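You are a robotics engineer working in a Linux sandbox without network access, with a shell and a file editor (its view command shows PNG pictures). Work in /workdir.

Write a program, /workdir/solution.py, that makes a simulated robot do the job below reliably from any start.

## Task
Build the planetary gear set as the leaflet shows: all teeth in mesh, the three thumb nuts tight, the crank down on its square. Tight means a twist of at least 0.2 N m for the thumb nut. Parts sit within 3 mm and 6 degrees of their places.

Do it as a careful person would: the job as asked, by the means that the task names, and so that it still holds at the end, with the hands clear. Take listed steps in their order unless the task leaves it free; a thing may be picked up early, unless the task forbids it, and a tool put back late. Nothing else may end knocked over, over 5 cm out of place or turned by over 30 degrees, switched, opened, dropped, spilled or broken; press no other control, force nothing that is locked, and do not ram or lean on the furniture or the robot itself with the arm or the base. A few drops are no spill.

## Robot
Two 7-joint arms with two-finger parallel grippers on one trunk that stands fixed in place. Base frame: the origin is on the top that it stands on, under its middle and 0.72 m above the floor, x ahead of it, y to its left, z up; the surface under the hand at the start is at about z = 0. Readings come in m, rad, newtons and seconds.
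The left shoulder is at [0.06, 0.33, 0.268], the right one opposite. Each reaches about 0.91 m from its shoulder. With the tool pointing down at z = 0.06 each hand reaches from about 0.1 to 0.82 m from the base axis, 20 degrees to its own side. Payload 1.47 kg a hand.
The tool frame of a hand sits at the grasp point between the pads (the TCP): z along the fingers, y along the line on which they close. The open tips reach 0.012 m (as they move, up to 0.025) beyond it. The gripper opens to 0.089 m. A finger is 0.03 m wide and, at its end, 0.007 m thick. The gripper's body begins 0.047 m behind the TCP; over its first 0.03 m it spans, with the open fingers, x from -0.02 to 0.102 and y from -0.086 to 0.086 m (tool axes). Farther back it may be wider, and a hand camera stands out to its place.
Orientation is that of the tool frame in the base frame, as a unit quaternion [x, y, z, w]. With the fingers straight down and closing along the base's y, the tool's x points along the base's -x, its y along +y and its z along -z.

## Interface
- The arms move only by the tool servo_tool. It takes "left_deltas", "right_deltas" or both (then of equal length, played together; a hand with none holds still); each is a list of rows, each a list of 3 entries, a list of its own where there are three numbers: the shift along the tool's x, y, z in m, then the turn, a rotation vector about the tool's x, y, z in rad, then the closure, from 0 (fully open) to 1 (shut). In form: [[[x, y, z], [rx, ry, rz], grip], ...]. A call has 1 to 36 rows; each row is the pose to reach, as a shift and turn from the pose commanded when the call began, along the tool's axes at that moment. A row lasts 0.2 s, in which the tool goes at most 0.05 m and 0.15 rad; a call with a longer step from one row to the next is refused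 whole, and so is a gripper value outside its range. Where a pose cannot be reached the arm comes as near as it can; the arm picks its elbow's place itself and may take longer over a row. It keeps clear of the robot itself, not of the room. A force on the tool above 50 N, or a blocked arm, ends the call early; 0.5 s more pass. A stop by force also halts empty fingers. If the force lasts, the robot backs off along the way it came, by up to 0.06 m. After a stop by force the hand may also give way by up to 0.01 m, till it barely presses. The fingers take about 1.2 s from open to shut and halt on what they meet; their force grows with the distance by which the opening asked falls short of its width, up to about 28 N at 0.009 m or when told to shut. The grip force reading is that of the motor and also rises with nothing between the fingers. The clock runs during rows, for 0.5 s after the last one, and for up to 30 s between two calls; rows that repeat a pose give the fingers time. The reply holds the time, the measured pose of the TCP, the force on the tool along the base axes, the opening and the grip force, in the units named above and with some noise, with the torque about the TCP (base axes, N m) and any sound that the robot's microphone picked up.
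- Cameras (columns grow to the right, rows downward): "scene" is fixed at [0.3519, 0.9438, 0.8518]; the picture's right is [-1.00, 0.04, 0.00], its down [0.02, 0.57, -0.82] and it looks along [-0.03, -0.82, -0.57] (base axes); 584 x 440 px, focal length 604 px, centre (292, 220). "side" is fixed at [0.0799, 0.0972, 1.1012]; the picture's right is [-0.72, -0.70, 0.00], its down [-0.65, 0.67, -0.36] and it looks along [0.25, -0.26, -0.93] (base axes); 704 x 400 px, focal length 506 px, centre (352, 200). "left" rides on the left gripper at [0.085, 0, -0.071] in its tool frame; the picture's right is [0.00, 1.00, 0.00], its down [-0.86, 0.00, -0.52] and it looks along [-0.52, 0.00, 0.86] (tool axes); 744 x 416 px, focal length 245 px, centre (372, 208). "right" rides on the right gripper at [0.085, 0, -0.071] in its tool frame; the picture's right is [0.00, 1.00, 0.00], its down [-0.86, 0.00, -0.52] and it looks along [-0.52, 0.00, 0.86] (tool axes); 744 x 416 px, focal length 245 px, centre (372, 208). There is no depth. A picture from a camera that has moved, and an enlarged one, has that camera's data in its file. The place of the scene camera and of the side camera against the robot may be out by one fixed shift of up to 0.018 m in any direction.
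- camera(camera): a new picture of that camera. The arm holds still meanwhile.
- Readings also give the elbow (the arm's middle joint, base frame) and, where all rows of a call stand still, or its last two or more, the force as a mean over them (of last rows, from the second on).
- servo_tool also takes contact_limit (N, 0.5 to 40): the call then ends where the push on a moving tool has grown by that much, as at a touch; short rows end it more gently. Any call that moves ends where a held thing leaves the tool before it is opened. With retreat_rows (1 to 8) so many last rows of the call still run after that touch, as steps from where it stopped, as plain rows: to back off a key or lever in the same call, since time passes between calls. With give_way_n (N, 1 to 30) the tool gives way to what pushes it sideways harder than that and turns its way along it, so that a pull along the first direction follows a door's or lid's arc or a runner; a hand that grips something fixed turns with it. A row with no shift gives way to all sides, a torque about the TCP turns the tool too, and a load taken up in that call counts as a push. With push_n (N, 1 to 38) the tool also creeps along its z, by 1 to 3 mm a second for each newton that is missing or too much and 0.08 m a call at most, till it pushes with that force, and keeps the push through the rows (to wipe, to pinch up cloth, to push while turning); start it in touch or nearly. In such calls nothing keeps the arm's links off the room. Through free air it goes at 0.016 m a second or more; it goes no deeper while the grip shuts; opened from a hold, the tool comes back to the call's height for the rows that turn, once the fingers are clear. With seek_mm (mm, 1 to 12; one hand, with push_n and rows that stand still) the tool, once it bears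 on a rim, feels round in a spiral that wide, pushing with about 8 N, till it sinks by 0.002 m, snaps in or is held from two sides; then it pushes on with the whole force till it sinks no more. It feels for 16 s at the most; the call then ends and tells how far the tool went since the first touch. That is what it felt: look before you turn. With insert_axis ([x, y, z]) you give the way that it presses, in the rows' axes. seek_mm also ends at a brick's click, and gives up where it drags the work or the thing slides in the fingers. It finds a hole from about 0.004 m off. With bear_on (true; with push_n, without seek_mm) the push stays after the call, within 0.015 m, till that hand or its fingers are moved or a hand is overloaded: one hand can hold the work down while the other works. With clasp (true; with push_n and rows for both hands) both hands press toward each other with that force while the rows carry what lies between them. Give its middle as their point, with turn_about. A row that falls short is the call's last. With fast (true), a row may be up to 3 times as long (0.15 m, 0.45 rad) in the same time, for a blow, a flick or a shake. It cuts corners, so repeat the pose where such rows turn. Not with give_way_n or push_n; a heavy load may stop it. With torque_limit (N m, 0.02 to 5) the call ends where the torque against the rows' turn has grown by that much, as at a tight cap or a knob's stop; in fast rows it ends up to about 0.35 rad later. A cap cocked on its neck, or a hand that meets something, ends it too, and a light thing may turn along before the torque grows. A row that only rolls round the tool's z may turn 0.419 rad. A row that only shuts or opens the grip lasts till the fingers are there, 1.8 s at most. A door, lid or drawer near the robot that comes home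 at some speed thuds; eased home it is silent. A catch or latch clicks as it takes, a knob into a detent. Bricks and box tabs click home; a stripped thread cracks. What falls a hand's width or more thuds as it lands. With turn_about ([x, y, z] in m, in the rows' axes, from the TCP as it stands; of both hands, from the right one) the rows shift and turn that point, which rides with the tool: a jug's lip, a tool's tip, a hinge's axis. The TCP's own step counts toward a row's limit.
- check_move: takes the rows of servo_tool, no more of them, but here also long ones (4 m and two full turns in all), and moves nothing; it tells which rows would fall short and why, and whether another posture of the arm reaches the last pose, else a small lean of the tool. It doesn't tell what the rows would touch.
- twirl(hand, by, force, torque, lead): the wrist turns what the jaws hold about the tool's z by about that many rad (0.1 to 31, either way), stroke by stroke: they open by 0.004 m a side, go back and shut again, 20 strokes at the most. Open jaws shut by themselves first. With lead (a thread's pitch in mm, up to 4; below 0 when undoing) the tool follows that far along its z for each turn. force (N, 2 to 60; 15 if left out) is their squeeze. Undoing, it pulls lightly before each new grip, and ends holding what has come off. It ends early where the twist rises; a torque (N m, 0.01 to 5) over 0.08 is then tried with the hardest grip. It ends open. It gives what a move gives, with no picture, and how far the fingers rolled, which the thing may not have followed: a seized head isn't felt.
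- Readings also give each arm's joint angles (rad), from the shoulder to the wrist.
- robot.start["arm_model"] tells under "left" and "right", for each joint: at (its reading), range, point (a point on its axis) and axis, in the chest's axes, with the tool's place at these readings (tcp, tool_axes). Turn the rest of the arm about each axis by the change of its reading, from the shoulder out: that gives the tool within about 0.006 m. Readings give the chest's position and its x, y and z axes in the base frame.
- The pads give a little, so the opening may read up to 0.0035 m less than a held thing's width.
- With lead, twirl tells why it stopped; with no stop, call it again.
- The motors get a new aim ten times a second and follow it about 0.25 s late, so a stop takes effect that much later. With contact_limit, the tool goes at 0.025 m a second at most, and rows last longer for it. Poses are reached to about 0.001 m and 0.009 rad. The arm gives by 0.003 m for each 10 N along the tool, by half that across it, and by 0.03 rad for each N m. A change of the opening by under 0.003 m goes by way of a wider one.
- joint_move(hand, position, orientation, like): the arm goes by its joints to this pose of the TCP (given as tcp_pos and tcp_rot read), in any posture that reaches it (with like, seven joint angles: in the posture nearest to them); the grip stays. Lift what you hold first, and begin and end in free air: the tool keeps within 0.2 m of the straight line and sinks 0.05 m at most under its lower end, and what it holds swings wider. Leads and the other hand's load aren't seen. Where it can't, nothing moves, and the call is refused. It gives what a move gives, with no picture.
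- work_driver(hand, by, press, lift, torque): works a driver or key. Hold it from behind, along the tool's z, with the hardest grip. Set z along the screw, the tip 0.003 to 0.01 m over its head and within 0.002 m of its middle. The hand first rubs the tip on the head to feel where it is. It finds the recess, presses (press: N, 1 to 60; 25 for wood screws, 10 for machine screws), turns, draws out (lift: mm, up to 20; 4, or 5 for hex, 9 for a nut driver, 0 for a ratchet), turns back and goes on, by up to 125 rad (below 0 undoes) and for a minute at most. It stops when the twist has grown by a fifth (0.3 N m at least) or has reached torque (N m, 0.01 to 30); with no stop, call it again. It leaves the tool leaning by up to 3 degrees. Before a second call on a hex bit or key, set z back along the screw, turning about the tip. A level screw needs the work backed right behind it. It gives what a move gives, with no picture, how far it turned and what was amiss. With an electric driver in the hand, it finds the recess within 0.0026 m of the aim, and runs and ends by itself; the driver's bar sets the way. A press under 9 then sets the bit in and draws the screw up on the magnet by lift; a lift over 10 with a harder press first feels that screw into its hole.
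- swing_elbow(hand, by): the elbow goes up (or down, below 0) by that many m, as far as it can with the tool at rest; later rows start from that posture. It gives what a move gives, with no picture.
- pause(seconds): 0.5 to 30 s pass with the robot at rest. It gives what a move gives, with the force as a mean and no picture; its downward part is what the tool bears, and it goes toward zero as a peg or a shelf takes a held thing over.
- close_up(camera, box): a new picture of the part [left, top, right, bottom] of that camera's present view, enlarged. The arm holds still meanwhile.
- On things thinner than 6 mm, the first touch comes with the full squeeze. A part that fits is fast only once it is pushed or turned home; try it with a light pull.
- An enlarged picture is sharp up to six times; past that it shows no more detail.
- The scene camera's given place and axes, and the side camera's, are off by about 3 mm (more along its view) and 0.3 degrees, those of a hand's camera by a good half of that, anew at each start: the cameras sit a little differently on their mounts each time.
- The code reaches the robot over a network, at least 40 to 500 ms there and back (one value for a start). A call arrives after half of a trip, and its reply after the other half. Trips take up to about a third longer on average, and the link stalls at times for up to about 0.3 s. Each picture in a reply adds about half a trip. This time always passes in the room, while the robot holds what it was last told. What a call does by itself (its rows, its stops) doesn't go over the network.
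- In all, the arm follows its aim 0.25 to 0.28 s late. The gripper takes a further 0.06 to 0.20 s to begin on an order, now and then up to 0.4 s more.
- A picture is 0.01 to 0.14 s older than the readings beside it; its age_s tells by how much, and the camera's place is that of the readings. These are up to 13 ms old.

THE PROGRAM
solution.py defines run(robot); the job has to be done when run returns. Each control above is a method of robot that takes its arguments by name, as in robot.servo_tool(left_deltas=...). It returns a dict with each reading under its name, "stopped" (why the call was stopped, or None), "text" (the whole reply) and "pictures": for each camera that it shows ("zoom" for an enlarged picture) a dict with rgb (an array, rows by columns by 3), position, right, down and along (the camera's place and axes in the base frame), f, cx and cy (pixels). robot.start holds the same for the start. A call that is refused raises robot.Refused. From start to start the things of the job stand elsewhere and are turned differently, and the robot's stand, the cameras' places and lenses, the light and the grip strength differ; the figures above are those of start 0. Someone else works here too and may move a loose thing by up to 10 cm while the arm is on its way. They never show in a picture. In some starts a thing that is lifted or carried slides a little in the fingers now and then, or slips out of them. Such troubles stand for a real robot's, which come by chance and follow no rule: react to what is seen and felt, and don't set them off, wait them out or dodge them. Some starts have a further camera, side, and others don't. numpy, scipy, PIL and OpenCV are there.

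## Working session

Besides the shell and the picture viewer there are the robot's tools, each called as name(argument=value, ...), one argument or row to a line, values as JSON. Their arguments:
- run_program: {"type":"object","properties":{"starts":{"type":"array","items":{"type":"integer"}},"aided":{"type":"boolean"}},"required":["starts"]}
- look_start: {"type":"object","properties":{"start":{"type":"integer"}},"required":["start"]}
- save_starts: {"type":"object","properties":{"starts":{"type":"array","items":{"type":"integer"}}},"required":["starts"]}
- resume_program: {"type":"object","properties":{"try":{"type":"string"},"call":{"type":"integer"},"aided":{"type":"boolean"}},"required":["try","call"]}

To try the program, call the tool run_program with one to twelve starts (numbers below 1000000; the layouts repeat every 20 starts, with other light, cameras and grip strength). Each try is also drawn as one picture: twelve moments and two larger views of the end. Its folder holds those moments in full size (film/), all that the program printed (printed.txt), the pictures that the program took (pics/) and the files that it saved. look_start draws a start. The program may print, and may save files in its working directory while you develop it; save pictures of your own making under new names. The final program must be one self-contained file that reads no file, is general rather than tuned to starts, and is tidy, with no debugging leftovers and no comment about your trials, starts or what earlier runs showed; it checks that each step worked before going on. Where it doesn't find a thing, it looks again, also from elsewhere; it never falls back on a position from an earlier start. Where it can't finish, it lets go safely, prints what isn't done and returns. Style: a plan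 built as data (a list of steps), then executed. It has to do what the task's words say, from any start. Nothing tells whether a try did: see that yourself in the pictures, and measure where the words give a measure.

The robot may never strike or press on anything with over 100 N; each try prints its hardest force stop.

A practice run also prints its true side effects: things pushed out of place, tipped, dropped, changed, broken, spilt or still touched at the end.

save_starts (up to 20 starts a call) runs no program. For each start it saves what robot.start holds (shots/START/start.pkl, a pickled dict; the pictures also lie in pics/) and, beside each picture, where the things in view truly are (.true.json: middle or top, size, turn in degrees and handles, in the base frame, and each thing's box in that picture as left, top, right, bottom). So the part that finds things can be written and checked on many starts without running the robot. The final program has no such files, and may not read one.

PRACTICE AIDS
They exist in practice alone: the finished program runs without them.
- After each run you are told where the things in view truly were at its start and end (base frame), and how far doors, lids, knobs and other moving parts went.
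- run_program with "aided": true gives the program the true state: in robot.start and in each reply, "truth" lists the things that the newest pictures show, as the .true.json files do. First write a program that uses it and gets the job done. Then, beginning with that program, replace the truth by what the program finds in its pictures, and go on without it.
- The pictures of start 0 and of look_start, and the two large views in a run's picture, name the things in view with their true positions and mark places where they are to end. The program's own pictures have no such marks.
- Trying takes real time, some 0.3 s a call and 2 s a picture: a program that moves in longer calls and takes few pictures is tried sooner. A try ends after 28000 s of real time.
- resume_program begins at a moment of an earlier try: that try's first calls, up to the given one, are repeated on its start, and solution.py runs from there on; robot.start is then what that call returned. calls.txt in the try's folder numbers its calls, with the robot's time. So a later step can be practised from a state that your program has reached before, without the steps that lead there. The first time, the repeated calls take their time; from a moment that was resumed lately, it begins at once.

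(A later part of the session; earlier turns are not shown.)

```bash
cd /workdir && cat src/a_head.py src/b_shape.py src/c_parts.py
```

```text
"""Builds the planetary gear set: bushes, sun, planets, ring, bridge, thumb nuts, crank."""
from contextlib import suppress
from copy import copy
from dataclasses import dataclass, replace
from functools import cached_property
from itertools import islice, product

import cv2
import numpy as np
from scipy.spatial.transform import Rotation

MM = 1e-3
TAU = 2 * np.pi
UP = np.array([0.0, 0.0, 1.0])


class Trouble(Exception):
    """A step went wrong; it may be tried again."""


def require(stopped):
    """Makes a trouble of a move that ended early."""
    if stopped:
        raise Trouble(stopped)


# ---------------------------------------------------------------- poses

def turn(vector):
    return Rotation.from_rotvec(vector).as_matrix()


def turn_vector(matrix):
    return Rotation.from_matrix(matrix).as_rotvec()


def pose(place=(0, 0, 0), rotation=None, yaw=0.0):
    out = np.eye(4)
    out[:3, :3] = turn([0, 0, yaw]) if rotation is None else rotation
    out[:3, 3] = place
    return out


def inverse(t):
    return pose(-t[:3, :3].T @ t[:3, 3], t[:3, :3].T)


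def apply(t, points):
    return np.asarray(points) @ t[:3, :3].T + t[:3, 3]


def shifted(t, by):
    return pose(t[:3, 3] + by, t[:3, :3])


def nudged(t, step):
    """The pose moved by a shift and a turn along its own axes."""
    return t @ pose(step[:3], turn(step[3:]))


def yaw_of(t):
    return float(np.arctan2(t[1, 0] - t[0, 1], t[0, 0] + t[1, 1]))


def tilt_of(t):
    return float(np.arccos(np.clip(t[2, 2], -1, 1)))


def wrap(angle, period=TAU):
    return (angle + period / 2) % period - period / 2


def heading(angle):
    return np.array([np.cos(angle), np.sin(angle), 0.0])


def length(vector):
    return float(np.linalg.norm(vector))


def apart(a, b):
    """Level distance between two poses."""
    return length(a[:2, 3] - b[:2, 3])


LOG = open("log.txt", "w")  #DEV
np.set_printoptions(precision=2, suppress=True, linewidth=200)  #DEV
def note(*a): print(*[round(float(x), 3) if isinstance(x, (float, np.floating)) else x for x in a], file=LOG, flush=True)  #DEV
def six(t): return np.r_[t[:3, 3] * 1000, np.degrees(turn_vector(t[:3, :3] @ turn(-UP * yaw_of(t)))[:2]), np.degrees(yaw_of(t))]  #DEV
# ---------------------------------------------------------------- shapes

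class Shape:
    """A body made of convex solids, with sample points on its edges. Built in mm, kept in m."""

    def __init__(self, spacing, berth=1.5):
        self.spacing, self.berth = spacing, berth * MM
        self.solids, self.corners, self.barrels = [], [], []
        self.points, self.tangents = np.zeros((0, 3)), np.zeros((0, 3))

    def _edge(self, points, tangents):
        self.points = np.vstack([self.points, points * MM])
        self.tangents = np.vstack([self.tangents, tangents])

    def line(self, a, b):
        a, b = np.array(a, float), np.array(b, float)
        n = max(1, round(length(b - a) / self.spacing))
        share = (np.arange(n)[:, None] + 0.5) / n
        self._edge(a + share * (b - a), np.tile((b - a) / length(b - a), (n, 1)))
        return self

    def circle(self, radius, z, at=(0, 0)):
        n = max(16, round(TAU * radius / self.spacing))
        a = np.arange(n) * TAU / n
        self._edge(np.c_[at[0] + radius * np.cos(a), at[1] + radius * np.sin(a), np.full(n, z)],
                   np.c_[-np.sin(a), np.cos(a), np.zeros(n)])
        return self

    def bore(self, radius, *ends, at=(0, 0)):
        for z in ends:
            self.circle(radius, z, at)
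        return self

    def solid(self, low, high, z0, z1):
        """The solid between two like, convex, anticlockwise outlines at two heights."""
        low, high = np.c_[low, np.full(len(low), z0)] * MM, np.c_[high, np.full(len(high), z1)] * MM
        normals = np.cross(np.roll(low, -1, 0) - low, high - low)
        normals /= np.linalg.norm(normals, axis=1, keepdims=True)
        offsets = np.r_[(normals * low).sum(1), -z0 * MM, z1 * MM]
        self.solids.append((np.vstack([normals, -UP, UP]), offsets))
        self.corners.append(np.vstack([low, high]))
        return self

    def lathe(self, profile, at=(0, 0)):
        """A round body through the (radius, z) pairs of the profile."""
        a = np.arange(32) * TAU / 32
        unit = np.c_[np.cos(a), np.sin(a)]
        for (r0, z0), (r1, z1) in zip(profile, profile[1:]):
            if z1 > z0:
                self.solid(at + r0 * unit, at + r1 * unit, z0, z1)
                if r0 == r1:
                    self.barrels.append(np.array([*at, r0, z0, z1]) * MM)
        for radius, z in profile:
            self.circle(radius, z, at)
        return self

    def prism(self, outline, z0, z1, sides=None, uprights=None):
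        """An upright block; sides and uprights name those of its edges that can be seen."""
        outline = np.array(outline, float)
        n = len(outline)
        for k in range(n) if sides is None else sides:
            for z in (z0, z1):
                self.line([*outline[k], z], [*outline[(k + 1) % n], z])
        for k in range(n) if uprights is None else uprights:
            self.line([*outline[k], z0], [*outline[k], z1])
        return self.solid(outline, outline, z0, z1)

    def edges(self, eye):
        """All edge samples, with the flanks of round solids as they appear from the eye."""
        points, tangents = [self.points], [self.tangents]
        for x, y, radius, z0, z1 in self.barrels:
            reach = np.hypot(eye[0] - x, eye[1] - y)
            if reach > 1.3 * radius:
                n = max(1, round((z1 - z0) / (self.spacing * MM)))
                z = z0 + (np.arange(n) + 0.5) / n * (z1 - z0)
                for side in (-1, 1):
                    a = np.arctan2(eye[1] - y, eye[0] - x) + side * np.arccos(radius / reach)
                    points.append(np.c_[np.full(n, x + radius * np.cos(a)), np.full(n, y + radius * np.sin(a)), z])
                    tangents.append(np.tile(UP, (n, 1)))
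        return np.vstack(points), np.vstack(tangents)

    @cached_property
    def faces(self):
        """All normals and offsets, and where each solid's faces begin."""
        normals, offsets = zip(*self.solids)
        return np.vstack(normals), np.concatenate(offsets), np.cumsum([0, *map(len, offsets)])[:-1]

    @cached_property
    def vertices(self):
        return np.vstack(self.corners)

    @cached_property
    def middle(self):
        return UP * self.vertices[:, 2].max() / 2

    @cached_property
    def radius(self):
        return float(np.linalg.norm(self.vertices - self.middle, axis=1).max())

    @cached_property
    def filling(self):
        """Some points spread through the body, and more just inside its corners."""
        dice = np.random.default_rng(0)
        points = dice.uniform(self.vertices.min(0), self.vertices.max(0), (1500, 3))
        inward = np.vstack([corners.mean(0) - corners for corners in self.corners])
        corners = self.vertices + MM * inward / np.linalg.norm(inward, axis=1, keepdims=True)
        return np.vstack([points[self.gap(points) < 0][:40], dice.permutation(corners)[:80]])

    def gap(self, points):
        """How far, at the least, each point is from the body; below zero inside it."""
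        normals, offsets, starts = self.faces
        gaps = np.linalg.norm(points - self.middle, axis=1) - self.radius
        near = gaps < 0.08
        if near.any():
            gaps[near] = np.maximum.reduceat(points[near] @ normals.T - offsets, starts, axis=1).min(1)
        return gaps

    def hides(self, points, eye, margin):
        """Which points the body, grown by the margin, hides from the eye (all in the body's frame)."""
        normals, offsets, starts = self.faces
        ray = eye - points
        nearest = np.clip(((self.middle - points) * ray).sum(1) / (ray * ray).sum(1), 0, 1)
        hidden = np.linalg.norm(points + nearest[:, None] * ray - self.middle, axis=1) < self.radius + margin
        if hidden.any():
            rate = (ray[hidden] @ normals.T).astype(np.float32) + 1e-12
            at = (offsets + margin - points[hidden] @ normals.T).astype(np.float32) / rate
            enter = np.maximum.reduceat(np.where(rate < 0, at, 0), starts, axis=1)
            leave = np.minimum.reduceat(np.where(rate > 0, at, 1), starts, axis=1)
            hidden[hidden] = (enter < leave).any(1)
        return hidden


def spun(outline, angle):
    return np.array(outline, float) @ turn([0, 0, angle])[:2, :2].T


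def box(x0, x1, y0, y1):
    return np.array([(x0, y0), (x1, y0), (x1, y1), (x0, y1)], float)


# ---------------------------------------------------------------- the parts (mm; origin in the middle of the underside)
# The shapes follow the edges as they show in pictures, a little inside the chamfers.

STUD_CIRCLE = 48.0


def plate_shape():
    shape = Shape(4).prism(box(-94.6, 94.6, -94.6, 94.6), 0, 9, uprights=())
    shape.spacing = 1.5
    shape.lathe([(2.8, 9), (2.8, 41.5)])
    for k in range(3):
        shape.lathe([(2.8, 9), (2.8, 66.5)], spun((STUD_CIRCLE, 0), k * TAU / 3))
    for k in range(4):
        shape.circle(2.7, 9, spun((86.3, 86.3), k * TAU / 4))
    return shape


def bush_shape():
    shape = Shape(1).lathe([(11, 0), (11, 3)]).lathe([(6.9, 3), (6.9, 33.8), (5.7, 35.8)])
    return shape.bore(3.5, 0, 35.8)


def gear_shape():
    shape = Shape(1.4).lathe([(18.8, 0), (18.8, 17.6)]).lathe([(13.6, 17.6), (13.6, 31.7)])
    tooth = [(18.3, -1.55), (22.4, -1.5), (27.4, -0.95), (27.4, 0.95), (22.4, 1.5), (18.3, 1.55)]
    for k in range(12):
        shape.prism(spun(tooth, k * TAU / 12), 0, 17.6, sides=range(5), uprights=(2, 3))
    return shape


def planet_shape():
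    return gear_shape().bore(7.4, 0, 31.7)


def sun_shape():
    shape = gear_shape().lathe([(10.95, 31.7), (10.95, 49.4)]).bore(7.4, 0)
    return shape.prism(box(-5.65, 5.65, -5.65, 5.65), 49.4, 65.1)


def ring_shape():
    shape = Shape(2.5).circle(87.2, 0).circle(87.2, 23.1).circle(77.4, 23.1)
    tooth, wall = [(77.4, 2.6), (69.2, 1.35), (69.2, -1.35), (77.4, -2.6)], [(77.2, 6.8), (77.2, -6.8), (86.9, -7.6), (86.9, 7.6)]
    for k in range(36):
        shape.prism(spun(tooth, k * TAU / 36), 0, 23.1, sides=range(3), uprights=(1, 2))
        shape.solid(spun(wall, k * TAU / 36), spun(wall, k * TAU / 36), 0, 23.1)
    return shape


def bridge_shape():
    shape = Shape(1.4).lathe([(19, 0), (19, 15.2)]).bore(11.8, 0, 15.2)
    for k in range(3):
        boss = spun((STUD_CIRCLE, 0), k * TAU / 3)
        shape.prism(spun(box(15, 44, -9, 9), k * TAU / 3), 0, 5.1, sides=(0, 2), uprights=())
        shape.lathe([(11, 0), (11, 5.1)], boss).bore(3.55, 0, 5.1, at=boss)
    return shape


def nut_shape():
    return Shape(1).lathe([(9.75, 0), (9.75, 8.7)]).lathe([(12.4, 8.7), (12.4, 21.4)]).bore(3.35, 0, 21.4)


def crank_shape():
    shape = Shape(1.2).lathe([(13.5, 0), (13.5, 24.9)])
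    shape.prism(box(11, 45.5, -6.8, 6.8), 18.1, 25.1, sides=(0, 1, 2), uprights=(1, 2))
    shape.prism(box(-19, -11, -6.8, 6.8), 18.1, 25.1, sides=(0, 2), uprights=())
    shape.lathe([(6.8, 25.1), (6.8, 46), (5, 49.8)], (39, 0))
    return shape.lathe([(10, 16.2), (10, 28.5), (8.4, 30.6)], (-27.1, 0))


def leaflet_shape():
    """The leaning board on its stand; the origin is the middle of its foot."""
    shape = Shape(12, berth=12).solid(box(0, 193, -210, 210), box(149, 193, -210, 210), 4, 265)
    corners = [(0, -210, 5), (0, 210, 5), (149, 210, 265), (149, -210, 265)]
    for a, b in zip(corners, corners[1:] + corners[:1]):
        shape.line(a, b)
    return shape


def upright(z, x=0.0, y=0.0, yaws=np.arange(24) * TAU / 24):
    """Frames for a pinch from above, with the finger tips at that height."""
    return [pose(np.array([x, y, z]) * MM, yaw=yaw) for yaw in yaws]


def end_to_end(height):
    """Frames for a pinch along the axis of a part that lies on its side."""
    across = pose(np.array([7, 0, height / 2]) * MM, turn([0, -TAU / 4, 0]))
    return [pose(yaw=spin) @ across @ pose(yaw=side) for spin in np.arange(8) * TAU / 8 for side in (-TAU / 4, TAU / 4)]


@dataclass(frozen=True, eq=False)
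class Grip:
    """Where a part is pinched: its width there, the frames that the finger tips can take, and the jaws' slack.

    Where the part is round, a frame may swivel a little about its z.
    """
    width: float
    frames: list
    swivel: float = TAU / 48
    slack: float = 18

    @property
    def shut(self):
        return self.width * MM

    @property
    def wide(self):
        return (self.width + self.slack) * MM


@dataclass(frozen=True, eq=False)
class Kind:
    """A sort of part. It looks the same again after a turn by its period (0: after any turn).

    It is fitted by its first grip. Falls are the (tilt, side) in degrees at which it can lie when not upright.
    """
    name: str
    count: int
    shape: Shape
    colour: str
    period: float
    trials: int
    grips: tuple = ()
    falls: tuple = ()

    def nearest_rest(self, place):
        """The tilt at which the part comes to rest from this pose, and the angle through which it falls to get there."""
        tilt, side = tilt_of(place), np.arctan2(place[2, 1], -place[2, 0])
        falls = [(rest, np.hypot(tilt - rest, np.sin(rest) * wrap(side + way, self.period) if self.period else 0))
                 for rest, way in np.radians([(0, 0), *self.falls])]
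        return min(falls, key=lambda fall: fall[1])

    def rests(self, fallen):
        """For each way to lie on the mat, its poses under a number of turns."""
        for tilt, side in np.radians([(0, 0), *(self.falls if fallen else ())]):
            rotation = turn([0, tilt, 0]) @ turn(-UP * side)
            rest = pose(-UP * (self.shape.vertices @ rotation[2]).min(), rotation)
            period, trials = (TAU, 24) if np.sin(tilt) > 0.01 else (self.period, self.trials)
            yield [pose(yaw=period * k / trials) @ rest for k in range(trials)]


WALL = Grip(18, [frame for gap in np.arange(0.5, 36, 2) * TAU / 36
                 for frame in upright(3.5, *spun((78.2, 0), gap), yaws=(gap - TAU / 4, gap + TAU / 4))], swivel=0)
TEETH = Grip(54.5, upright(3))
PLATE = Kind("plate", 1, plate_shape(), "pale", TAU, 24)
BUSH = Kind("bush", 4, bush_shape(), "yellow", 0, 1,
            (Grip(13.9, upright(10)), Grip(13.9, upright(4) + upright(18) + upright(26)), Grip(22, upright(-12) + upright(-24)),
             Grip(36, end_to_end(36), swivel=0)), ((98, 0),))
SUN = Kind("sun gear", 1, sun_shape(), "yellow", TAU / 4, 9,
           (Grip(21.8, upright(34)), TEETH), ((113, 15), (113, 45), (113, 75)))
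PLANET = Kind("planet gear", 3, planet_shape(), "blue", TAU / 12, 3,
              (Grip(27.6, upright(19.7)), TEETH), ((90, 15), (134, 15), (180, 0)))
RING = Kind("ring gear", 1, ring_shape(), "dark", TAU / 36, 3, (WALL,))
BRIDGE = Kind("bridge", 1, bridge_shape(), "pale", TAU / 3, 12, (Grip(38, upright(7)),))
NUT = Kind("thumb nut", 3, nut_shape(), "dark", 0, 1, (Grip(25, upright(10)),), ((73, 0), (90, 0), (180, 0)))
CRANK = Kind("crank", 1, crank_shape(), "red", TAU, 36,
             (Grip(26.8, upright(8, yaws=(0, TAU / 2))), Grip(13.6, upright(28, x=39)), Grip(26.8, upright(8))),
             ((28, 0), (40, 51), (40, -51), (90, 81), (90, -81), (163, 180)))
PARTS = (BUSH, SUN, PLANET, RING, BRIDGE, NUT, CRANK)
LEAFLET = leaflet_shape()
ARM_FOOT = Shape(50).lathe([(62, 0), (62, 14)]).lathe([(52, 14), (52, 340)])
SHOULDER = Shape(50).lathe([(95, 180), (95, 360)])
POST = Shape(50).lathe([(52, 0), (52, 100)]).lathe([(25, 100), (25, 300)], (-15, 0))
# Around the plate: the wall behind the bench, and the work places to both sides.
FENCE = Shape(50).solid(box(378, 500, -900, 900), box(378, 500, -900, 900), 0, 900)
for near, far in ((-900, -580), (580, 900)):
    FENCE.solid(box(-500, 500, near, far), box(-500, 500, near, far), 0, 160)
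```

```bash
cd /workdir && cat src/d_view.py src/e_find.py
```

```text
# ---------------------------------------------------------------- pictures and model fitting

class View:
    """A picture with its camera. The mount is the camera's small offset from its stated place."""

    def __init__(self, picture, mount=None, blocks=()):
        self.rgb = picture["rgb"]
        self.f, self.centre = picture["f"], np.array([picture["cx"], picture["cy"]]) - 0.5
        axes = np.array([picture["right"], picture["down"], picture["along"]], float).T
        self.stated = pose(picture["position"], Rotation.from_matrix(axes).as_matrix())
        self.mount = np.zeros(6) if mount is None else mount
        self.blocks = list(blocks)
        self.masks, self._tones = None, {}

    @property
    def frame(self):
        return nudged(self.stated, self.mount)

    def behind(self, blocks):
        """The same picture without what these (shape, pose) pairs cover."""
        view = copy(self)
        view.blocks, view.masks = [*self.blocks, *blocks], None
        return view

    def project(self, points, frame=None):
        local = apply(inverse(self.frame if frame is None else frame), points)
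        depth = np.maximum(local[..., 2], 1e-3)
        return self.centre + self.f * local[..., :2] / depth[..., None], depth

    def lift(self, pixels, z):
        """Where the rays through these pixels meet the level z."""
        frame = self.frame
        pixels = np.asarray(pixels, float)
        rays = np.concatenate([(pixels - self.centre) / self.f, np.ones(pixels.shape[:-1] + (1,))], -1)
        rays = rays @ frame[:3, :3].T
        return frame[:3, 3] + rays * ((z - frame[2, 3]) / np.minimum(rays[..., 2], -1e-3))[..., None]

    def inside(self, pixels, border=0):
        height, width = self.rgb.shape[:2]
        return (pixels >= border).all(-1) & (pixels[..., 0] < width - 1 - border) & (pixels[..., 1] < height - 1 - border)

    def blocked(self, points, others=(), margin=1.0 * MM):
        """Which points lie behind the fingers or behind the other (shape, pose) pairs."""
        hidden = np.zeros(len(points), bool)
        for shape, place in [*self.blocks, *others]:
            back = inverse(place)
            hidden |= shape.hides(apply(back, points), apply(back, self.frame[:3, 3]), margin)
        return hidden

    def tones(self, blur):
        """Log brightness and two log colour ratios, weighted so that shadows count for little."""
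        blur = round(blur * 2) / 2
        if blur not in self._tones:
            smooth = cv2.GaussianBlur(self.rgb.astype(np.float32), (0, 0), blur)
            r, g, b = np.moveaxis(np.sqrt(smooth + 8.0), -1, 0)
            self._tones[blur] = np.dstack([(r + g + b) / 3, 1.6 * (r - g), 1.2 * (b - g)]) / 10
        return self._tones[blur]


def sample(image, pixels):
    pixels = pixels.astype(np.float32)
    return cv2.remap(image, pixels[..., 0], pixels[..., 1], cv2.INTER_LINEAR, borderMode=cv2.BORDER_REPLICATE)


def visible_edges(view, shape, place, others=()):
    """The shape's edge samples that the view shows: points and tangents in the shape's frame."""
    eye = apply(inverse(place), view.frame[:3, 3])
    points, tangents = shape.edges(eye)
    keep = view.inside(view.project(apply(place, points))[0], 2)
    sight = (eye - points) / np.linalg.norm(eye - points, axis=1, keepdims=True)
    keep &= np.abs((sight * tangents).sum(1)) < 0.97
    points, tangents = points[keep], tangents[keep]
    keep = ~shape.hides(points, eye, -0.12 * MM) & ~view.blocked(apply(place, points), others)
    return points[keep], tangents[keep]


def edge_profiles(view, points, tangents, reach, steps=10):
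    """Contrast across the expected edges, up to reach to both sides. Points are in the base frame."""
    pixels, depth = view.project(points)
    along = view.project(points + 0.2 * MM * tangents)[0] - pixels
    along /= np.linalg.norm(along, axis=1, keepdims=True) + 1e-12
    normals = np.c_[-along[:, 1], along[:, 0]]
    pitch = np.maximum(reach * view.f / depth / steps, 0.35)
    gap = max(1.0, float(np.median(pitch)))
    image = view.tones(max(0.8, 0.7 * gap))
    grid = pixels[:, None] + (pitch[:, None] * np.arange(-steps, steps + 1))[..., None] * normals[:, None]
    change = sum(sample(image, grid + gap * (normals + k * along)[:, None])
                 - sample(image, grid + gap * (k * along - normals)[:, None]) for k in (-1.2, 0, 1.2)) / 3
    return pixels, normals, depth, pitch, np.linalg.norm(change, axis=-1) * view.inside(grid, 1)


def match_edges(view, points, tangents, reach):
    """For each expected edge point the likeliest edge in the picture: pixel, normal, m a pixel, weight."""
    pixels, normals, depth, pitch, contrast = edge_profiles(view, points, tangents, reach)
    steps = contrast.shape[1] // 2
    middle = contrast[:, 1:-1]
    peaks = (middle >= contrast[:, :-2]) & (middle > contrast[:, 2:])
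    merit = peaks * middle / (middle + 0.25) * np.exp(-0.5 * (np.arange(1 - steps, steps) / (0.7 * steps)) ** 2)
    best, each = merit.argmax(1) + 1, np.arange(len(points))
    before, top, after = (contrast[each, best + k] for k in (-1, 0, 1))
    offset = best - steps + np.clip(0.5 * (before - after) / np.minimum(before - 2 * top + after, -1e-9), -0.5, 0.5)
    weight = (merit.max(1) > 0) * np.clip((top - 0.02) / 0.12, 0, 1)
    return pixels + (offset * pitch)[:, None] * normals, normals, depth / view.f, weight


@dataclass
class Fit:
    """Fitted values, the share of the expected edges that were found there, and how many were in view."""
    values: np.ndarray
    support: float
    count: int
    spread: np.ndarray


def fit_edges(scene, sigma, reaches, start=None):
    """Fits parameters so that model edges lie on picture edges.

    scene(values) lists (view, camera frame, shape, pose, other bodies); sigma is each value's prior spread.
    """
    sigma = np.array(sigma, float)
    values = np.zeros(len(sigma)) if start is None else np.array(start, float)
    support, count, spread = 0.0, 0, sigma
    for reach in np.array(reaches) * MM:
        matches = []
        for view, frame, shape, place, others in scene(values):
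            points, tangents = visible_edges(view, shape, place, others)
            seen = inverse(frame) @ place
            found = match_edges(view, apply(view.frame @ seen, points), tangents @ (view.frame @ seen)[:3, :3].T,
                                reach) if len(points) else None
            matches.append((points, found))
        count = sum(len(points) for points, _ in matches)
        if count < 12:
            return Fit(values, 0.0, count, sigma)

        def misses(trial):
            return np.concatenate([((view.project(apply(place, points), frame)[0] - found[0]) * found[1]).sum(1) * found[2]
                                   for (view, frame, _, place, _), (points, found) in zip(scene(trial), matches) if found])

        weight = np.concatenate([found[3] for _, found in matches if found])
        grain = np.concatenate([found[2] for _, found in matches if found])
        noise = np.maximum(0.22 * reach, 0.4 * grain)
        miss = misses(values)
        slope = np.stack([(misses(values + 1e-3 * step) - miss) / 1e-3 for step in np.diag(sigma)], 1)
        step = np.zeros(len(sigma))
        for _ in range(5):
            trust = weight / (1 + ((miss + slope @ step) / noise) ** 2) ** 1.5 / (3 * noise) ** 2
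            normal = slope.T @ (slope * trust[:, None]) + np.eye(len(sigma))
            step = -np.linalg.solve(normal, slope.T @ (trust * miss) + values / sigma)
        values = values + step * sigma
        spread = np.sqrt(np.diag(np.linalg.inv(normal))) * sigma
        close = np.abs(miss + slope @ step) < np.maximum(0.4 * MM, 0.9 * grain)
        support = float(np.mean(close * np.minimum(1, 3 * weight)))
    return Fit(values, support, count, spread)


# ---------------------------------------------------------------- finding things on the mat

BENCH = np.array([[-0.02, -0.72], [0.8, 0.62]])
RESTING = (5 * MM, 5 * MM, 0, 0, 0, 0.15)
ADRIFT = (5 * MM, 5 * MM, 5 * MM, 0.2, 0.2, 0.2)


def on_bench(points):
    return ((points[..., :2] > BENCH[0]) & (points[..., :2] < BENCH[1])).all(-1)


def silhouette(view, shape, place, window=None):
    """The pixels that the shape covers, in the whole picture or in a window (left, top, right, bottom) of it."""
    left, top, right, bottom = (0, 0, *view.rgb.shape[1::-1]) if window is None else window
    mask = np.zeros((bottom - top, right - left), np.uint8)
    pixels = np.clip(view.project(apply(place, shape.vertices))[0] - (left, top), -2000, 2000)
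    for some in np.split(np.round(pixels * 16).astype(np.int32), np.cumsum([len(c) for c in shape.corners])[:-1]):
        cv2.fillConvexPoly(mask, cv2.convexHull(some), 1, cv2.LINE_8, 4)
    return mask > 0


def colour_masks(view):
    """Sorts the pixels by how they differ from the green mat around them."""
    if view.masks is None:
        r, g, b = np.moveaxis(np.log(cv2.GaussianBlur(view.rgb.astype(np.float32), (0, 0), 0.8) + 6), -1, 0)
        tint = np.dstack([r - g, b - g, g])
        seen = np.ones(g.shape, bool)
        for shape, place in view.blocks:
            seen &= ~silhouette(view, shape, place)
        mat = seen & on_bench(view.lift(np.dstack(np.indices(g.shape)[::-1]), 0)) & (g > np.percentile(g, 90) - 1.1)
        mat &= (np.abs(r - b) < 0.2) & (g - 0.6 * r - 0.4 * b > 0.07)
        usual = np.median(tint[mat], axis=0) if mat.any() else np.median(tint, axis=(0, 1))
        change = tint - usual
        for _ in range(3):
            mat = seen & (np.linalg.norm(change[..., :2], axis=-1) < 0.05) & (np.abs(change[..., 2]) < 0.8)
            known = cv2.resize(np.dstack([tint - usual, np.ones_like(g)]) * mat[..., None], None, fx=0.125, fy=0.125,
                               interpolation=cv2.INTER_AREA)
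            known = cv2.resize(cv2.GaussianBlur(known, (0, 0), 2.5), g.shape[::-1])
            change = tint - usual - known[..., :3] / (known[..., 3:] + 0.02)
        red, blue, light = np.moveaxis(change, -1, 0)
        other = seen & (np.hypot(np.hypot(red, blue), 0.08 * light) > 0.08)
        masks = {"red": (red > 0.45) & (blue > -0.2), "blue": blue - red > 0.22, "yellow": (blue < -0.14) & (red > 0.08)}
        grey = ~(masks["red"] | masks["blue"] | masks["yellow"])
        masks.update(pale=grey & (light > 0.05), dark=grey & (light < 0.1), other=other)
        view.masks = {name: mask & other for name, mask in masks.items()} | {"mat": seen & ~other, "seen": seen}
    return view.masks


def blobs(view, colour):
    """Patches that are mostly of that colour: (window, mask in the window)."""
    masks = colour_masks(view)
    for mask in (masks["other"], masks[colour]):
        _, labels, stats, _ = cv2.connectedComponentsWithStats(mask.astype(np.uint8), connectivity=4)
        for label in np.flatnonzero(stats[1:, 4] > 30) + 1:
            x, y, width, height, area = stats[label]
            room = 4 + max(width, height) // 3
            window = max(x - room, 0), max(y - room, 0), min(x + width + room, mask.shape[1]), min(y + height + room, mask.shape[0])
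            cut = np.s_[window[1]:window[3], window[0]:window[2]]
            patch = labels[cut] == label
            if (patch & masks[colour][cut]).sum() > 0.35 * area:
                yield window, patch


def overlay_blob(view, shape, rest, window, patch):
    """Slides the resting shape over the mat till it covers the patch; returns the overlap and the pose."""
    middle, target = apply(rest, shape.middle), cv2.GaussianBlur(patch.astype(np.float32), (0, 0), 1.5)
    pixel = np.argwhere(patch).mean(0)[::-1] + window[:2]
    for last in (False, False, True):
        place = shifted(rest, view.lift(pixel, middle[2]) - middle)
        cover = silhouette(view, shape, place, window)
        if not on_bench(place[:3, 3]) or not 0.4 < cover.sum() / patch.sum() < 2.5:
            return 0.0, place
        if not last:
            match = cv2.filter2D(target, -1, cover.astype(np.float32), borderType=cv2.BORDER_CONSTANT)
            pixel += cv2.minMaxLoc(match)[3] - np.array(patch.shape[::-1]) // 2
    return (cover & patch).sum() / (cover | patch).sum(), place


def refit(views, shape, place, others=(), reaches=(3, 2, 1.2, 0.8), sigma=RESTING, pivot=None, start=np.zeros(6)):
    """Fits a thing's pose to the edges in the views.

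    It shifts and turns along the pivot's axes (those of the base, at its middle) wherever sigma isn't zero.
    """
    free, sigma = np.flatnonzero(sigma), np.array(sigma)
    pivot = pose(apply(place, shape.middle)) if pivot is None else pivot

    def moved(values):
        return nudged(pivot, values @ np.eye(6)[free]) @ inverse(pivot) @ place

    fit = fit_edges(lambda values: [(view, view.frame, shape, moved(values), others) for view in views],
                    sigma[free], reaches, np.array(start)[free])
    return moved(fit.values), fit


def best_fit(trials):
    return max(trials, key=lambda trial: trial[1].support)


@dataclass(eq=False)
class Thing:
    kind: Kind
    place: np.ndarray
    merit: float = 0.0

    @property
    def middle(self):
        return apply(self.place, self.kind.shape.middle)

    @property
    def corners(self):
        return apply(self.place, self.kind.shape.vertices)

    @property
    def upright(self):
        return tilt_of(self.place) < 0.1

    def near(self, other, reach=0.018):
        return length((self.middle - other.middle)[:2]) < reach

    def gap_to(self, other):
        return self.kind.shape.gap(apply(inverse(self.place), other.corners)).min()


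def spot(view, kinds, fallen=False):
    """The things of these kinds that the view shows; with fallen, also those that lie over."""
    found = []
    for kind in kinds:
        for window, patch in blobs(view, kind.colour):
            for rests in kind.rests(fallen):
                if not any(overlay_blob(view, kind.shape, rest, window, patch)[0] for rest in rests[:12:6]):
                    continue
                tried = sorted((overlay_blob(view, kind.shape, rest, window, patch) for rest in rests), key=lambda trial: -trial[0])
                for overlap, place in tried[:4]:
                    if overlap > max(0.5, tried[0][0] - 0.06):
                        place, fit = refit([view], kind.shape, place, reaches=(*(10, 6)[:2 * (kind is PLATE)], 3, 2, 1.2, 0.8))
                        found.append(Thing(kind, place, overlap * fit.support * (1 if tilt_of(place) < 0.1 else 0.93)))
    return distinct(found)


def distinct(things, reach=0.018):
    """Of things that claim the same spot, only the best. The ring has room for others inside it."""
    kept = []
    for thing in sorted(things, key=lambda thing: -thing.merit):
        if not any(thing.near(other, reach) and (thing.kind is RING) == (other.kind is RING) for other in kept):
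            kept.append(thing)
    return kept


def clues(view, colour, known):
    """For each pixel: 1 where the colour shows unexplained, -1 where a thing of that colour can't be, else 0."""
    masks = colour_masks(view)
    covered, explained = np.zeros((2, *masks["seen"].shape), bool)
    for thing in known:
        outline = cv2.dilate(silhouette(view, thing.kind.shape, thing.place).astype(np.uint8), np.ones((5, 5))) > 0
        explained[outline] = thing.kind.colour == colour
        covered |= outline & (thing.kind is not PLATE)
    return (masks["seen"] * np.where(masks[colour], ~explained, covered - 1.0)).astype(np.float32)


def hunt(views, kind, known, count=4000):
    """Poses, at any height and tilt, in which such a part would fill the unexplained patches of its colour; best first.

    Random guesses are scored in all views at once; the best of each place and attitude is kept and varied again.
    """
    dice, shape, maps = np.random.default_rng(0), kind.shape, [clues(view, kind.colour, known) for view in views]
    body = shape.filling - shape.middle
    halo = (shape.radius + 4 * MM) * np.array([heading(k * TAU / 16) for k in range(16)])

    def score(middles, turns):
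        points = middles[:, None] + body @ turns.as_matrix().transpose(0, 2, 1)
        total = -1.0 * (points[..., 2].min(1) < -2 * MM)
        for view, clue in zip(views, maps):
            within, around = (sample(clue, pixels) * view.inside(pixels) for pixels, _ in map(view.project, (points, middles[:, None] + halo)))
            total += within.mean(1) - np.maximum(around, 0).mean(1)
        return total

    seeds = [view.lift(np.argwhere(clue > 0)[:, ::-1], dice.uniform(0, 0.09, (clue > 0).sum())) for view, clue in zip(views, maps)]
    seeds = np.vstack([some[on_bench(some)] for some in seeds])
    if not len(seeds):
        return []
    turns = Rotation.from_rotvec(dice.normal(size=(count, 3)) * dice.choice([0.2, 1.3], (count, 1)))
    turns = turns * Rotation.from_rotvec(dice.uniform(0, TAU, (count, 1)) * UP)
    middles = dice.choice(seeds, count) - turns.apply(dice.choice(body, count))
    for step in np.geomspace(12 * MM, 1 * MM, 12):
        scores = score(middles, turns)
        order = np.argsort(-scores)
        niches = np.round(np.c_[middles[:, :2] / max(0.025, shape.radius), 1.3 * turns.apply(UP)])[order]
        best = order[np.sort(np.unique(niches, axis=0, return_index=True)[1])][:200]
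        found = [(middles[k], turns[k], scores[k]) for k in best]
        parents = np.r_[best, best[(len(best) * dice.random(count) ** 3).astype(int)]]
        change = dice.normal(0, step, (len(parents), 6)) * dice.random((len(parents), 1)) * (np.arange(len(parents)) >= len(best))[:, None]
        middles, turns = middles[parents] + change[:, :3], Rotation.from_rotvec(change[:, 3:] * 1.5 / shape.radius) * turns[parents]
    return [Thing(kind, pose(middle, rotation.as_matrix()) @ pose(-shape.middle), merit) for middle, rotation, merit in found if merit > 0.5]


def find_leaflets(views):
    """Searches the bench for pale leaning boards with the mat before and beside their foot."""
    across = np.linspace(-0.2, 0.2, 11)
    board = np.array([(0.149 * up, y, 0.265 * up) for up in (0.04, 0.3) for y in across])
    ground = np.array([(-0.01, y, 0) for y in across] + [(x, side * y, 0) for x in (0.01, 0.03) for side in (-1, 1) for y in (0.22, 0.235)])
    spots = np.array([(x, y, 0) for x in np.arange(0.3, BENCH[1, 0], 0.008) for y in np.arange(-0.6, 0.85, 0.008)])
    score = np.ones(len(spots))
    for points, colour in ((board, "pale"), (ground, "mat")):
        hits, looks = np.zeros((2, len(spots), len(points)))
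        for view in views:
            pixels, masks = view.project(spots[:, None] + points)[0], colour_masks(view)
            seen = view.inside(pixels) * sample(masks["seen"].astype(np.float32), pixels)
            looks += seen
            hits += seen * sample(masks[colour].astype(np.float32), pixels)
        score *= (hits / (looks + 0.2)).mean(1)
    boards = []
    while score.max() > 0.25:
        best = spots[score.argmax()]
        boards.append(refit(views, LEAFLET, pose(best), reaches=(14, 9, 5, 3))[0])
        score[np.abs(spots[:, 1] - best[1]) < 0.42] = 0
    return boards
```

```bash
cd /workdir && cat src/f_hand.py src/g_plan.py src/h_bench.py
```

```text
# ---------------------------------------------------------------- the hands
# A hand's pose is its tool frame turned so that z points up: the camera then sits at -x, the jaws close along y.

FLIP = pose(rotation=np.diag([-1.0, 1.0, -1.0]))
CAMERA = FLIP @ pose([0.085, 0, -0.070], np.array([[0, 1, 0], [-0.855, 0, -0.518], [-0.518, 0, 0.855]]).T)
FULL_OPENING, FINGER_WIDTH = 0.089, 0.03
ROW_SHIFT, ROW_TURN, MOST_ROWS = 0.047, 0.138, 36
WRIST, NEAREST, FARTHEST, ROLL_MARGIN = 0.25, 0.19, 0.71, 0.4


def tip_depth(opening):
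    """How far the finger tips reach below the TCP: the jaws swing on parallel links."""
    return float(np.sqrt(0.055 ** 2 - (opening / 2 - 0.009) ** 2) - 0.0296)


def finger_shape(opening):
    """What of the gripper can come between the camera and the work."""
    shape, face, tip = Shape(3), opening / 2 / MM - 0.5, -tip_depth(opening) / MM - 1
    for side in (-1, 1):
        def slab(half, thick):
            return box(-half, half, *sorted((side * face, side * (face + thick))))
        shape.solid(slab(9.5, 8), slab(16, 9), tip, tip + 13)
        shape.solid(slab(16, 11), slab(17, 17), tip + 13, tip + 45)
        shape.solid(slab(19, 25), box(-22, 22, *sorted((side * 10, side * 72))), tip + 42, 80)
    return shape.solid(box(-23, 23, -55, 55), box(-40, 40, -55, 55), 42, 150)


def hand_balls(opening):
    """Spheres (x, y, z, radius) that cover the fingers, the gripper, the camera and the wrist."""
    tip, face, balls = -tip_depth(opening), opening / 2, []
    for side in (-1, 1):
        balls += [(x, side * (face + 0.004), tip + 0.004, 0.004) for x in (-0.012, -0.004, 0.004, 0.012)]
        balls += [(x, side * (face + 0.006), tip + z, 0.006) for x in (-0.01, 0, 0.01) for z in (0.016, 0.028)]
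        balls += [(x, side * (face + 0.013), tip + 0.05, 0.013) for x in (-0.006, 0.006)]
        balls += [(0, side * (face / 2 + 0.04), 0.062, 0.018), (0, side * 0.03, 0.1, 0.038)]
    balls += [(-0.085, 0, 0.075, 0.024), (-0.062, 0, 0.11, 0.016)]
    balls += [(0, 0, z, 0.047) for z in (0.13, 0.17, 0.21, 0.25, 0.29)]
    return np.array(balls)


def pad_points(opening):
    """For each pad, points on its face that are well within its rim."""
    grid = list(product(np.linspace(-0.011, 0.011, 9), np.linspace(0.004, 0.019, 6) - tip_depth(opening)))
    return [np.array([(x, side * opening / 2, z) for x, z in grid]) for side in (-1, 1)]


def lowest(place, balls):
    return (apply(place, balls[:, :3])[:, 2] - balls[:, 3]).min()


def line(start, goal, step=ROW_SHIFT, swivel=ROW_TURN):
    """Evenly spaced poses from after the start up to the goal."""
    change = inverse(start) @ goal
    motion = np.r_[change[:3, 3], turn_vector(change[:3, :3])]
    n = int(np.ceil(max(1, length(motion[:3]) / step, length(motion[3:]) / swivel)))
    return [nudged(start, motion * k / n) for k in range(1, n + 1)]


class Hand:
    """One arm with its gripper and camera, and the part that it holds."""

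    def __init__(self, robot, name):
        self.robot, self.name, self.reply = robot, name, robot.start
        self.shoulder = np.array(robot.start["arm_model"][name]["point"][0][:2]) + robot.start["chest position"][:2]
        self.side = 1 if name == "left" else -1
        self.mount, self.plate = np.zeros(6), None
        self.closure, self.parked = 0.0, False
        self.load, self.grip = None, None

    def reading(self, name):
        return self.reply[f"{self.name}_{name}"]

    @property
    def now(self):
        return pose(self.reading("tcp_pos"), Rotation.from_quat(self.reading("tcp_rot")).as_matrix()) @ FLIP

    @property
    def opening(self):
        return self.reading("opening")

    def holds(self):
        """Whether the jaws are shut on something as wide as the part's grip."""
        return self.closure == 1 and -0.005 < self.opening - self.grip.shut < 0.004

    def balls(self):
        """Spheres that cover the hand and what it holds."""
        if self.load is None:
            return hand_balls(self.opening)
        points = apply(self.load.place, self.load.kind.shape.vertices[::7])
        return np.vstack([hand_balls(self.opening), np.c_[points, np.zeros(len(points))]])

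    def polar(self, place):
        """The wrist's reach and bearing from the shoulder, the height, the roll (within 0 to TAU) and the lean."""
        out = place[:2, 3] + WRIST * place[:2, 2] - self.shoulder
        bearing, yaw = np.arctan2(out[1], out[0]), yaw_of(place)
        lean = turn_vector(turn(-UP * yaw) @ place[:3, :3])[:2]
        return np.array([length(out), bearing, place[2, 3], (yaw - bearing) % TAU, *lean])

    def from_polar(self, reach, bearing, z, roll, lean_x=0.0, lean_y=0.0):
        rotation = turn(UP * (roll + bearing)) @ turn([lean_x, lean_y, 0])
        return pose([*(self.shoulder + reach * heading(bearing)[:2] - WRIST * rotation[:2, 2]), z], rotation)

    def strain(self, place):
        """Zero for an easy pose, about one at the edge of what the arm can do, infinite beyond."""
        reach, _, _, roll = self.polar(place)[:4]
        if not (NEAREST <= reach <= FARTHEST and ROLL_MARGIN <= roll <= TAU - ROLL_MARGIN):
            return np.inf
        return max(0.0, (0.27 - reach) / 0.08, (reach - 0.63) / 0.08) + (abs(roll - np.pi) / (np.pi - ROLL_MARGIN)) ** 4

    def rows_to(self, places):
        back, rows, last = inverse(self.now @ FLIP), [], np.zeros(3)
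        for place in places:
            step = back @ place @ FLIP
            short = turn_vector(step[:3, :3])
            last = min(short, short * (1 - TAU / max(length(short), 1e-9)), key=lambda vector: length(vector - last))
            rows.append([step[:3, 3].tolist(), last.tolist(), self.closure])
        return rows

    def can_follow(self, places):
        rows = self.rows_to(places[::-1][::1 + len(places) // MOST_ROWS][::-1])
        try:
            verdict = self.robot.check_move(**{f"{self.name}_deltas": rows})["text"]
        except self.robot.Refused as refusal:
            verdict = str(refusal)
        if "every row is in reach" not in verdict: note("      check:", len(rows), verdict[:60], "...", verdict[verdict.find("("):][:200])  #DEV
        return "every row is in reach" in verdict

    def servo(self, rows, **options):
        return self.call(self.robot.servo_tool, **{f"{self.name}_deltas": rows}, **options)

    def call(self, control, **arguments):
        """Works one of the robot's controls; returns why it stopped, or None."""
        try:
            self.reply = control(**arguments)
        except self.robot.Refused as refusal:
            raise Trouble(f"the robot refused: {refusal}") from None
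        if self.reply["stopped"] and "as much as was asked" not in self.reply["stopped"]: note("      stop:", self.reply["stopped"][:250], six(self.now), self.reading("force"), self.opening)  #DEV
        return self.reply["stopped"]

    def follow(self, places, **options):
        """Runs through the poses; returns why it stopped, or None."""
        while places:
            places = [step for a, b in zip([self.now, *places], places) for step in line(a, b, 0.049, 0.145)]
            count = min([MOST_ROWS, *(k for k, row in enumerate(self.rows_to(places)) if length(row[1]) > 2.8)])
            some, places = places[:count], places[count:]
            stopped = self.servo(self.rows_to(some), **options)
            if stopped:
                return stopped
            miss = inverse(self.now) @ some[-1]
            if length(miss[:3, 3]) > 0.012 or length(turn_vector(miss[:3, :3])) > 0.05:
                note("      fell short", six(miss), self.reading("joint angles"), self.reply["text"][:300])  #DEV
                return "the arm fell short"
        return None

    def go(self, goal, step=ROW_SHIFT, **options):
        return self.follow(line(self.now, goal, step), **options)

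    def unwind(self, goal):
        """Goes by the joints, into a posture with the elbow up and no twist in the arm."""
        tool, bearing = goal @ FLIP, self.polar(goal)[1]
        return self.call(self.robot.joint_move, hand=self.name, position=tool[:3, 3].tolist(),
                         orientation=Rotation.from_matrix(tool[:3, :3]).as_quat().tolist(),
                         like=[-self.side * float(bearing), 0.0, 0.0, 1.8, 0.0, 1.4, 0.0])

    def settle(self, goal, point, tolerance):
        """Corrects the pose till that point of the hand is, seen from above, close enough to where the goal has it."""
        for _ in range(4):
            if length((apply(self.now, point) - apply(goal, point)) * [1, 1, 0.4]) < tolerance or self.go(goal):
                break

    def aim_jaws(self, opening):
        """The jaws go to this opening during the next move."""
        self.closure = float(np.clip(1 - opening / FULL_OPENING, 0, 1))

    def set_jaws(self, opening):
        self.aim_jaws(opening)
        self.servo([[[0, 0, 0], [0, 0, 0], self.closure]])

    def swing(self, polars):
        """Poses along straight lines in polar coordinates."""
        places = []
        for a, b in zip(polars, polars[1:]):
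            rough = [self.from_polar(*polar) for polar in np.linspace(a, b, 5)]
            rows = 4 * max(len(line(p, q, ROW_SHIFT / 8, ROW_TURN / 8)) for p, q in zip(rough, rough[1:])) // 8 + 1
            places += [self.from_polar(*polar) for polar in np.linspace(a, b, rows + 1)[1:]]
        return places

    def routes(self, goal, height):
        """Ways to the goal at no less than that height: direct, out in front of the shoulder, rising aslant, or higher up."""
        a, b = self.polar(self.now), self.polar(goal)
        wrist = np.pi + self.side * self.reading("joint angles")[6]
        a[3] = wrist + wrap(a[3] - wrist)
        for extra in (0.0, 0.06, 0.2):
            first, last = (np.r_[end[:2], max(end[2], height + extra), end[3:]] for end in (a, b))
            rise, sink = [a] * bool(first[2] > a[2] + MM), [b] * bool(last[2] > b[2] + MM)
            yield self.swing([*rise, first, last, *sink])
            for reach, slant in ((0.5, 0), (0.38, 0), (0.38, 0.25)):
                by = [np.r_[min(reach, max(0.3, end[0])), np.clip(end[1], -1, 1), end[2:]] for end in (first, last)]
                yield self.swing([*rise, first + slant * (by[0] - first), *by, last, *sink])

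    def look(self, points=None):
        """A picture of the whole view, or enlarged around these points."""
        if points is None:
            picture = self.robot.camera(camera=self.name)["pictures"][self.name]
        else:
            whole = self.robot.start["pictures"][self.name]
            size = np.array(whole["rgb"].shape[1::-1], float)
            pixels = np.clip(View(whole).project(points, self.now @ CAMERA)[0], 0, size)
            low, high = pixels.min(0) - 10, pixels.max(0) + 10
            half = size * np.clip(((high - low) / size).max(), 1 / 6, 0.99) / 2
            middle = np.clip((low + high) / 2, half, size - half)
            window = [round(float(edge), 1) for edge in (*(middle - half), *(middle + half))]
            picture = self.robot.close_up(camera=self.name, box=window)["pictures"]["zoom"]
        return View(picture, self.mount, [(finger_shape(self.opening), self.now)])


# ---------------------------------------------------------------- the plan

STUDS = tuple(tuple(spun((STUD_CIRCLE, 0), k * TAU / 3)) for k in range(3))
PLATE_TOP, GEAR_SEAT, GEAR_TOP, PIN_TOP, BUSH_END = 10, 13, 31, 42, 46
NUT_SEAT, THREAD_TOP, SQUARE_FOOT, STUD_TOP, SQUARE_TOP = 52, 57.2, 63, 67, 79


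def yaws(built, kind):
    return [(np.arctan2(thing.place[1, 3], thing.place[0, 3]), yaw_of(thing.place)) for thing in built if thing.kind is kind]


def any_way(built, at):
    return 0.0, 0.0


def into_sun(built, at):
    """The turn, and its period, at which a planet's teeth fall into the sun's gaps."""
    return 2 * np.arctan2(at[1], at[0]) - yaws(built, SUN)[0][1] + TAU / 24, TAU / 12


def over_planets(built, at):
    """The turn at which the ring's teeth fall into the gaps of all planets."""
    wanted = [way + wrap(yaw - way, TAU / 12) / 3 + TAU / 72 for way, yaw in yaws(built, PLANET)]
    spread = wrap(np.array(wanted) - wanted[0], TAU / 36)
    return wanted[0] + (spread.min() + spread.max()) / 2, TAU / 36


def over_studs(built, at):
    return 0.0, TAU / 3


def on_square(built, at):
    return yaws(built, SUN)[0][1], TAU / 4


@dataclass(frozen=True)
class Step:
    """What to do with which part: where on the plate, and at which heights its underside enters and ends (mm)."""
    name: str
    action: str
    kind: Kind
    at: tuple
    entry: float
    seat: float
    turned: object = any_way

    def place(self, yaw=0.0):
        return pose(np.r_[self.at, self.seat] * MM, yaw=yaw)


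PLAN = [
    Step("bush on the middle pin", "fit", BUSH, (0, 0), PIN_TOP, PLATE_TOP),
    *(Step(f"bush on stud {k + 1}", "fit", BUSH, at, STUD_TOP, PLATE_TOP) for k, at in enumerate(STUDS)),
    Step("sun gear on the middle bush", "fit", SUN, (0, 0), BUSH_END, GEAR_SEAT),
    *(Step(f"planet gear {k + 1} in mesh", "fit", PLANET, at, BUSH_END, GEAR_SEAT, into_sun) for k, at in enumerate(STUDS)),
    Step("ring gear in mesh", "fit", RING, (0, 0), GEAR_TOP, PLATE_TOP, over_planets),
    Step("bridge on the studs", "fit", BRIDGE, (0, 0), STUD_TOP, BUSH_END, over_studs),
    *(step for k, at in enumerate(STUDS) for step in (
        Step(f"thumb nut on stud {k + 1}", "fit", NUT, at, STUD_TOP, THREAD_TOP),
        Step(f"thumb nut {k + 1} tight", "tighten", NUT, at, THREAD_TOP, NUT_SEAT))),
    Step("crank down on the square", "fit", CRANK, (0, 0), SQUARE_TOP, SQUARE_FOOT, on_square),
]


# ---------------------------------------------------------------- what stands where

SURE = 0.38
KIT_WIDTH, KIT_DEPTH = 0.52, 0.34


class Bench:
    """All that is known of the things on the bench. Built things are kept in the plate's frame."""

    def __init__(self, hands):
        self.hands = hands
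        self.plate, self.leaflets, self.views = None, [], []
        self.loose, self.built, self.mirages, self.vacated = [], [], [], []
        self.disturbed = False

    def plate_for(self, hand):
        return self.plate if hand.plate is None else hand.plate

    def work(self, hand, *without):
        """(shape, pose) of the parts that are built in."""
        return [(thing.kind.shape, self.plate_for(hand) @ thing.place) for thing in self.built if thing not in without]

    def bodies(self, hand, *without):
        """(shape, pose) of all that stands on the bench."""
        bodies = [(POST, pose()), *((LEAFLET, place) for place in self.leaflets)]
        for other in self.hands:
            bodies += [(shape, pose([*other.shoulder, 0])) for shape in (ARM_FOOT, SHOULDER)[:1 if other is hand else 2]]
        if self.plate is not None and PLATE not in without:
            bodies.append((PLATE.shape, self.plate_for(hand)))
        return bodies + [(thing.kind.shape, thing.place) for thing in self.loose if thing not in without] + self.work(hand, *without)

    def room(self, hand, places, balls, *without):
        """By how much the spheres keep clear of everything, and of the next work places, beyond each thing's berth."""
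        points = np.vstack([apply(place, balls[:, :3]) for place in places])
        radii = np.tile(balls[:, 3], len(places))
        fences = [] if self.plate is None else [(FENCE, pose(self.plate[:3, 3]))]
        return min((shape.gap(apply(inverse(place), points)) - radii).min() - shape.berth
                   for shape, place in self.bodies(hand, *without) + fences)

    def of_the_kit(self, thing):
        ahead, aside, _ = thing.middle - self.plate[:3, 3]
        return abs(aside) < KIT_WIDTH and ahead < KIT_DEPTH and POST.gap(thing.middle[None])[0] > 0.005

    def on_the_mat(self, thing):
        """Whether the thing, seen from above, is clear of the plate."""
        ground = apply(inverse(self.plate), thing.corners) * [1, 1, 0] + UP * 4 * MM
        return self.of_the_kit(thing) and PLATE.shape.gap(ground).min() > 0

    def without_leaflets(self, view):
        """The leaflets' pictures show parts too."""
        return view.behind((LEAFLET, place) for place in self.leaflets)

    def trust(self, thing, reach=0.018):
        """Less than one where such a part has been looked or reached for in vain."""
        return 0.6 ** sum(mirage.kind is thing.kind and mirage.near(thing, reach) for mirage in self.mirages)

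    def spot(self, hand, view, kinds, fallen=False):
        """The things that seem to rest on the mat in this view."""
        found = spot(self.without_leaflets(view).behind(self.work(hand)), kinds, fallen)
        return [replace(thing, merit=thing.merit * self.trust(thing)) for thing in found]

    def hunt(self, hand, views, kind):
        """Rough poses for a part that none of the known things accounts for."""
        plate = self.plate_for(hand)
        known = [Thing(PLATE, plate), *(Thing(thing.kind, plate @ thing.place) for thing in self.built)]
        known += [thing for thing in self.loose if thing.merit > SURE]
        return list(filter(self.of_the_kit, hunt([self.without_leaflets(view) for view in views], kind, known)))

    def locate(self, hand, views, kind):
        """Fits a part that may lie anyhow to views from several sides, and takes it into stock."""
        others = self.bodies(hand, *(thing for thing in self.loose if thing.merit <= SURE))

        def fitted(places):
            return best_fit(refit(views, kind.shape, place, others, (5, 3, 2, 1.2, 0.8), ADRIFT) for place in places)

        if guesses := self.hunt(hand, views, kind)[:8]:
            place, _ = fitted(guess.place for guess in guesses)
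            place, fit = fitted(place @ spin for spin in next(kind.rests(False)))
            note("   located", kind.name, six(place), np.degrees(tilt_of(place)), fit.support, fit.count, guesses[0].merit)  #DEV
            if fit.support > 0.3:
                self.take_stock([Thing(kind, place, fit.support)])

    def wanted(self, kind):
        return kind.count - sum(thing.kind is kind for thing in self.built)

    def lacking(self):
        """The kinds of which a part is missing or in doubt."""
        return [kind for kind in PARTS if sum(thing.kind is kind and thing.merit > SURE for thing in self.loose) < self.wanted(kind)]

    def take_stock(self, found):
        """Keeps the best of the loose things known so far and of those found."""
        found = [thing for thing in distinct(self.loose + found) if thing.merit > 0.2]
        self.loose = [thing for kind in PARTS for thing in [thing for thing in found if thing.kind is kind][:self.wanted(kind)]]
        note("   stock", six(self.plate), *map(six, self.leaflets), [kind.name for kind in self.lacking()])  #DEV
        for thing in found: note("      ", "+" if thing in self.loose else "-", thing.kind.name, six(thing.place), thing.merit)  #DEV

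    def free_spots(self, hand, radius):
        """Places in easy reach where the mat was seen bare and nothing is known to stand, the nearest to the plate first."""
        disc = np.array([heading(angle) * radius * share for angle in np.arange(12) * TAU / 12 for share in (0.3, 0.65, 1)])
        spots = [self.plate[:3, 3] * [1, 1, 0] + (x, y, 0) for x in np.arange(-0.2, 0.13, 0.02) for y in np.arange(-0.38, 0.37, 0.02)]
        spots = np.array([place for place in spots if 0.3 < hand.polar(pose(place))[0] < 0.6 and place[0] > 0.2
                          and all(length(place - thing.middle) > thing.kind.shape.radius for thing in self.loose)])
        bare = np.zeros((len(spots), len(disc)), bool)
        for view in self.views:
            pixels = view.project(spots[:, None] + disc)[0]
            bare |= view.inside(pixels) & (sample(colour_masks(view)["mat"].astype(np.float32), pixels) > 0.5)
        spots = sorted(spots[bare.all(1)], key=lambda place: length(place - self.plate[:3, 3]) + abs(hand.polar(pose(place))[0] - 0.45))
        return (place for place in spots + self.vacated if self.room(hand, [pose(place)], np.array([[0, 0, 0.005, radius]])) > 0)
```

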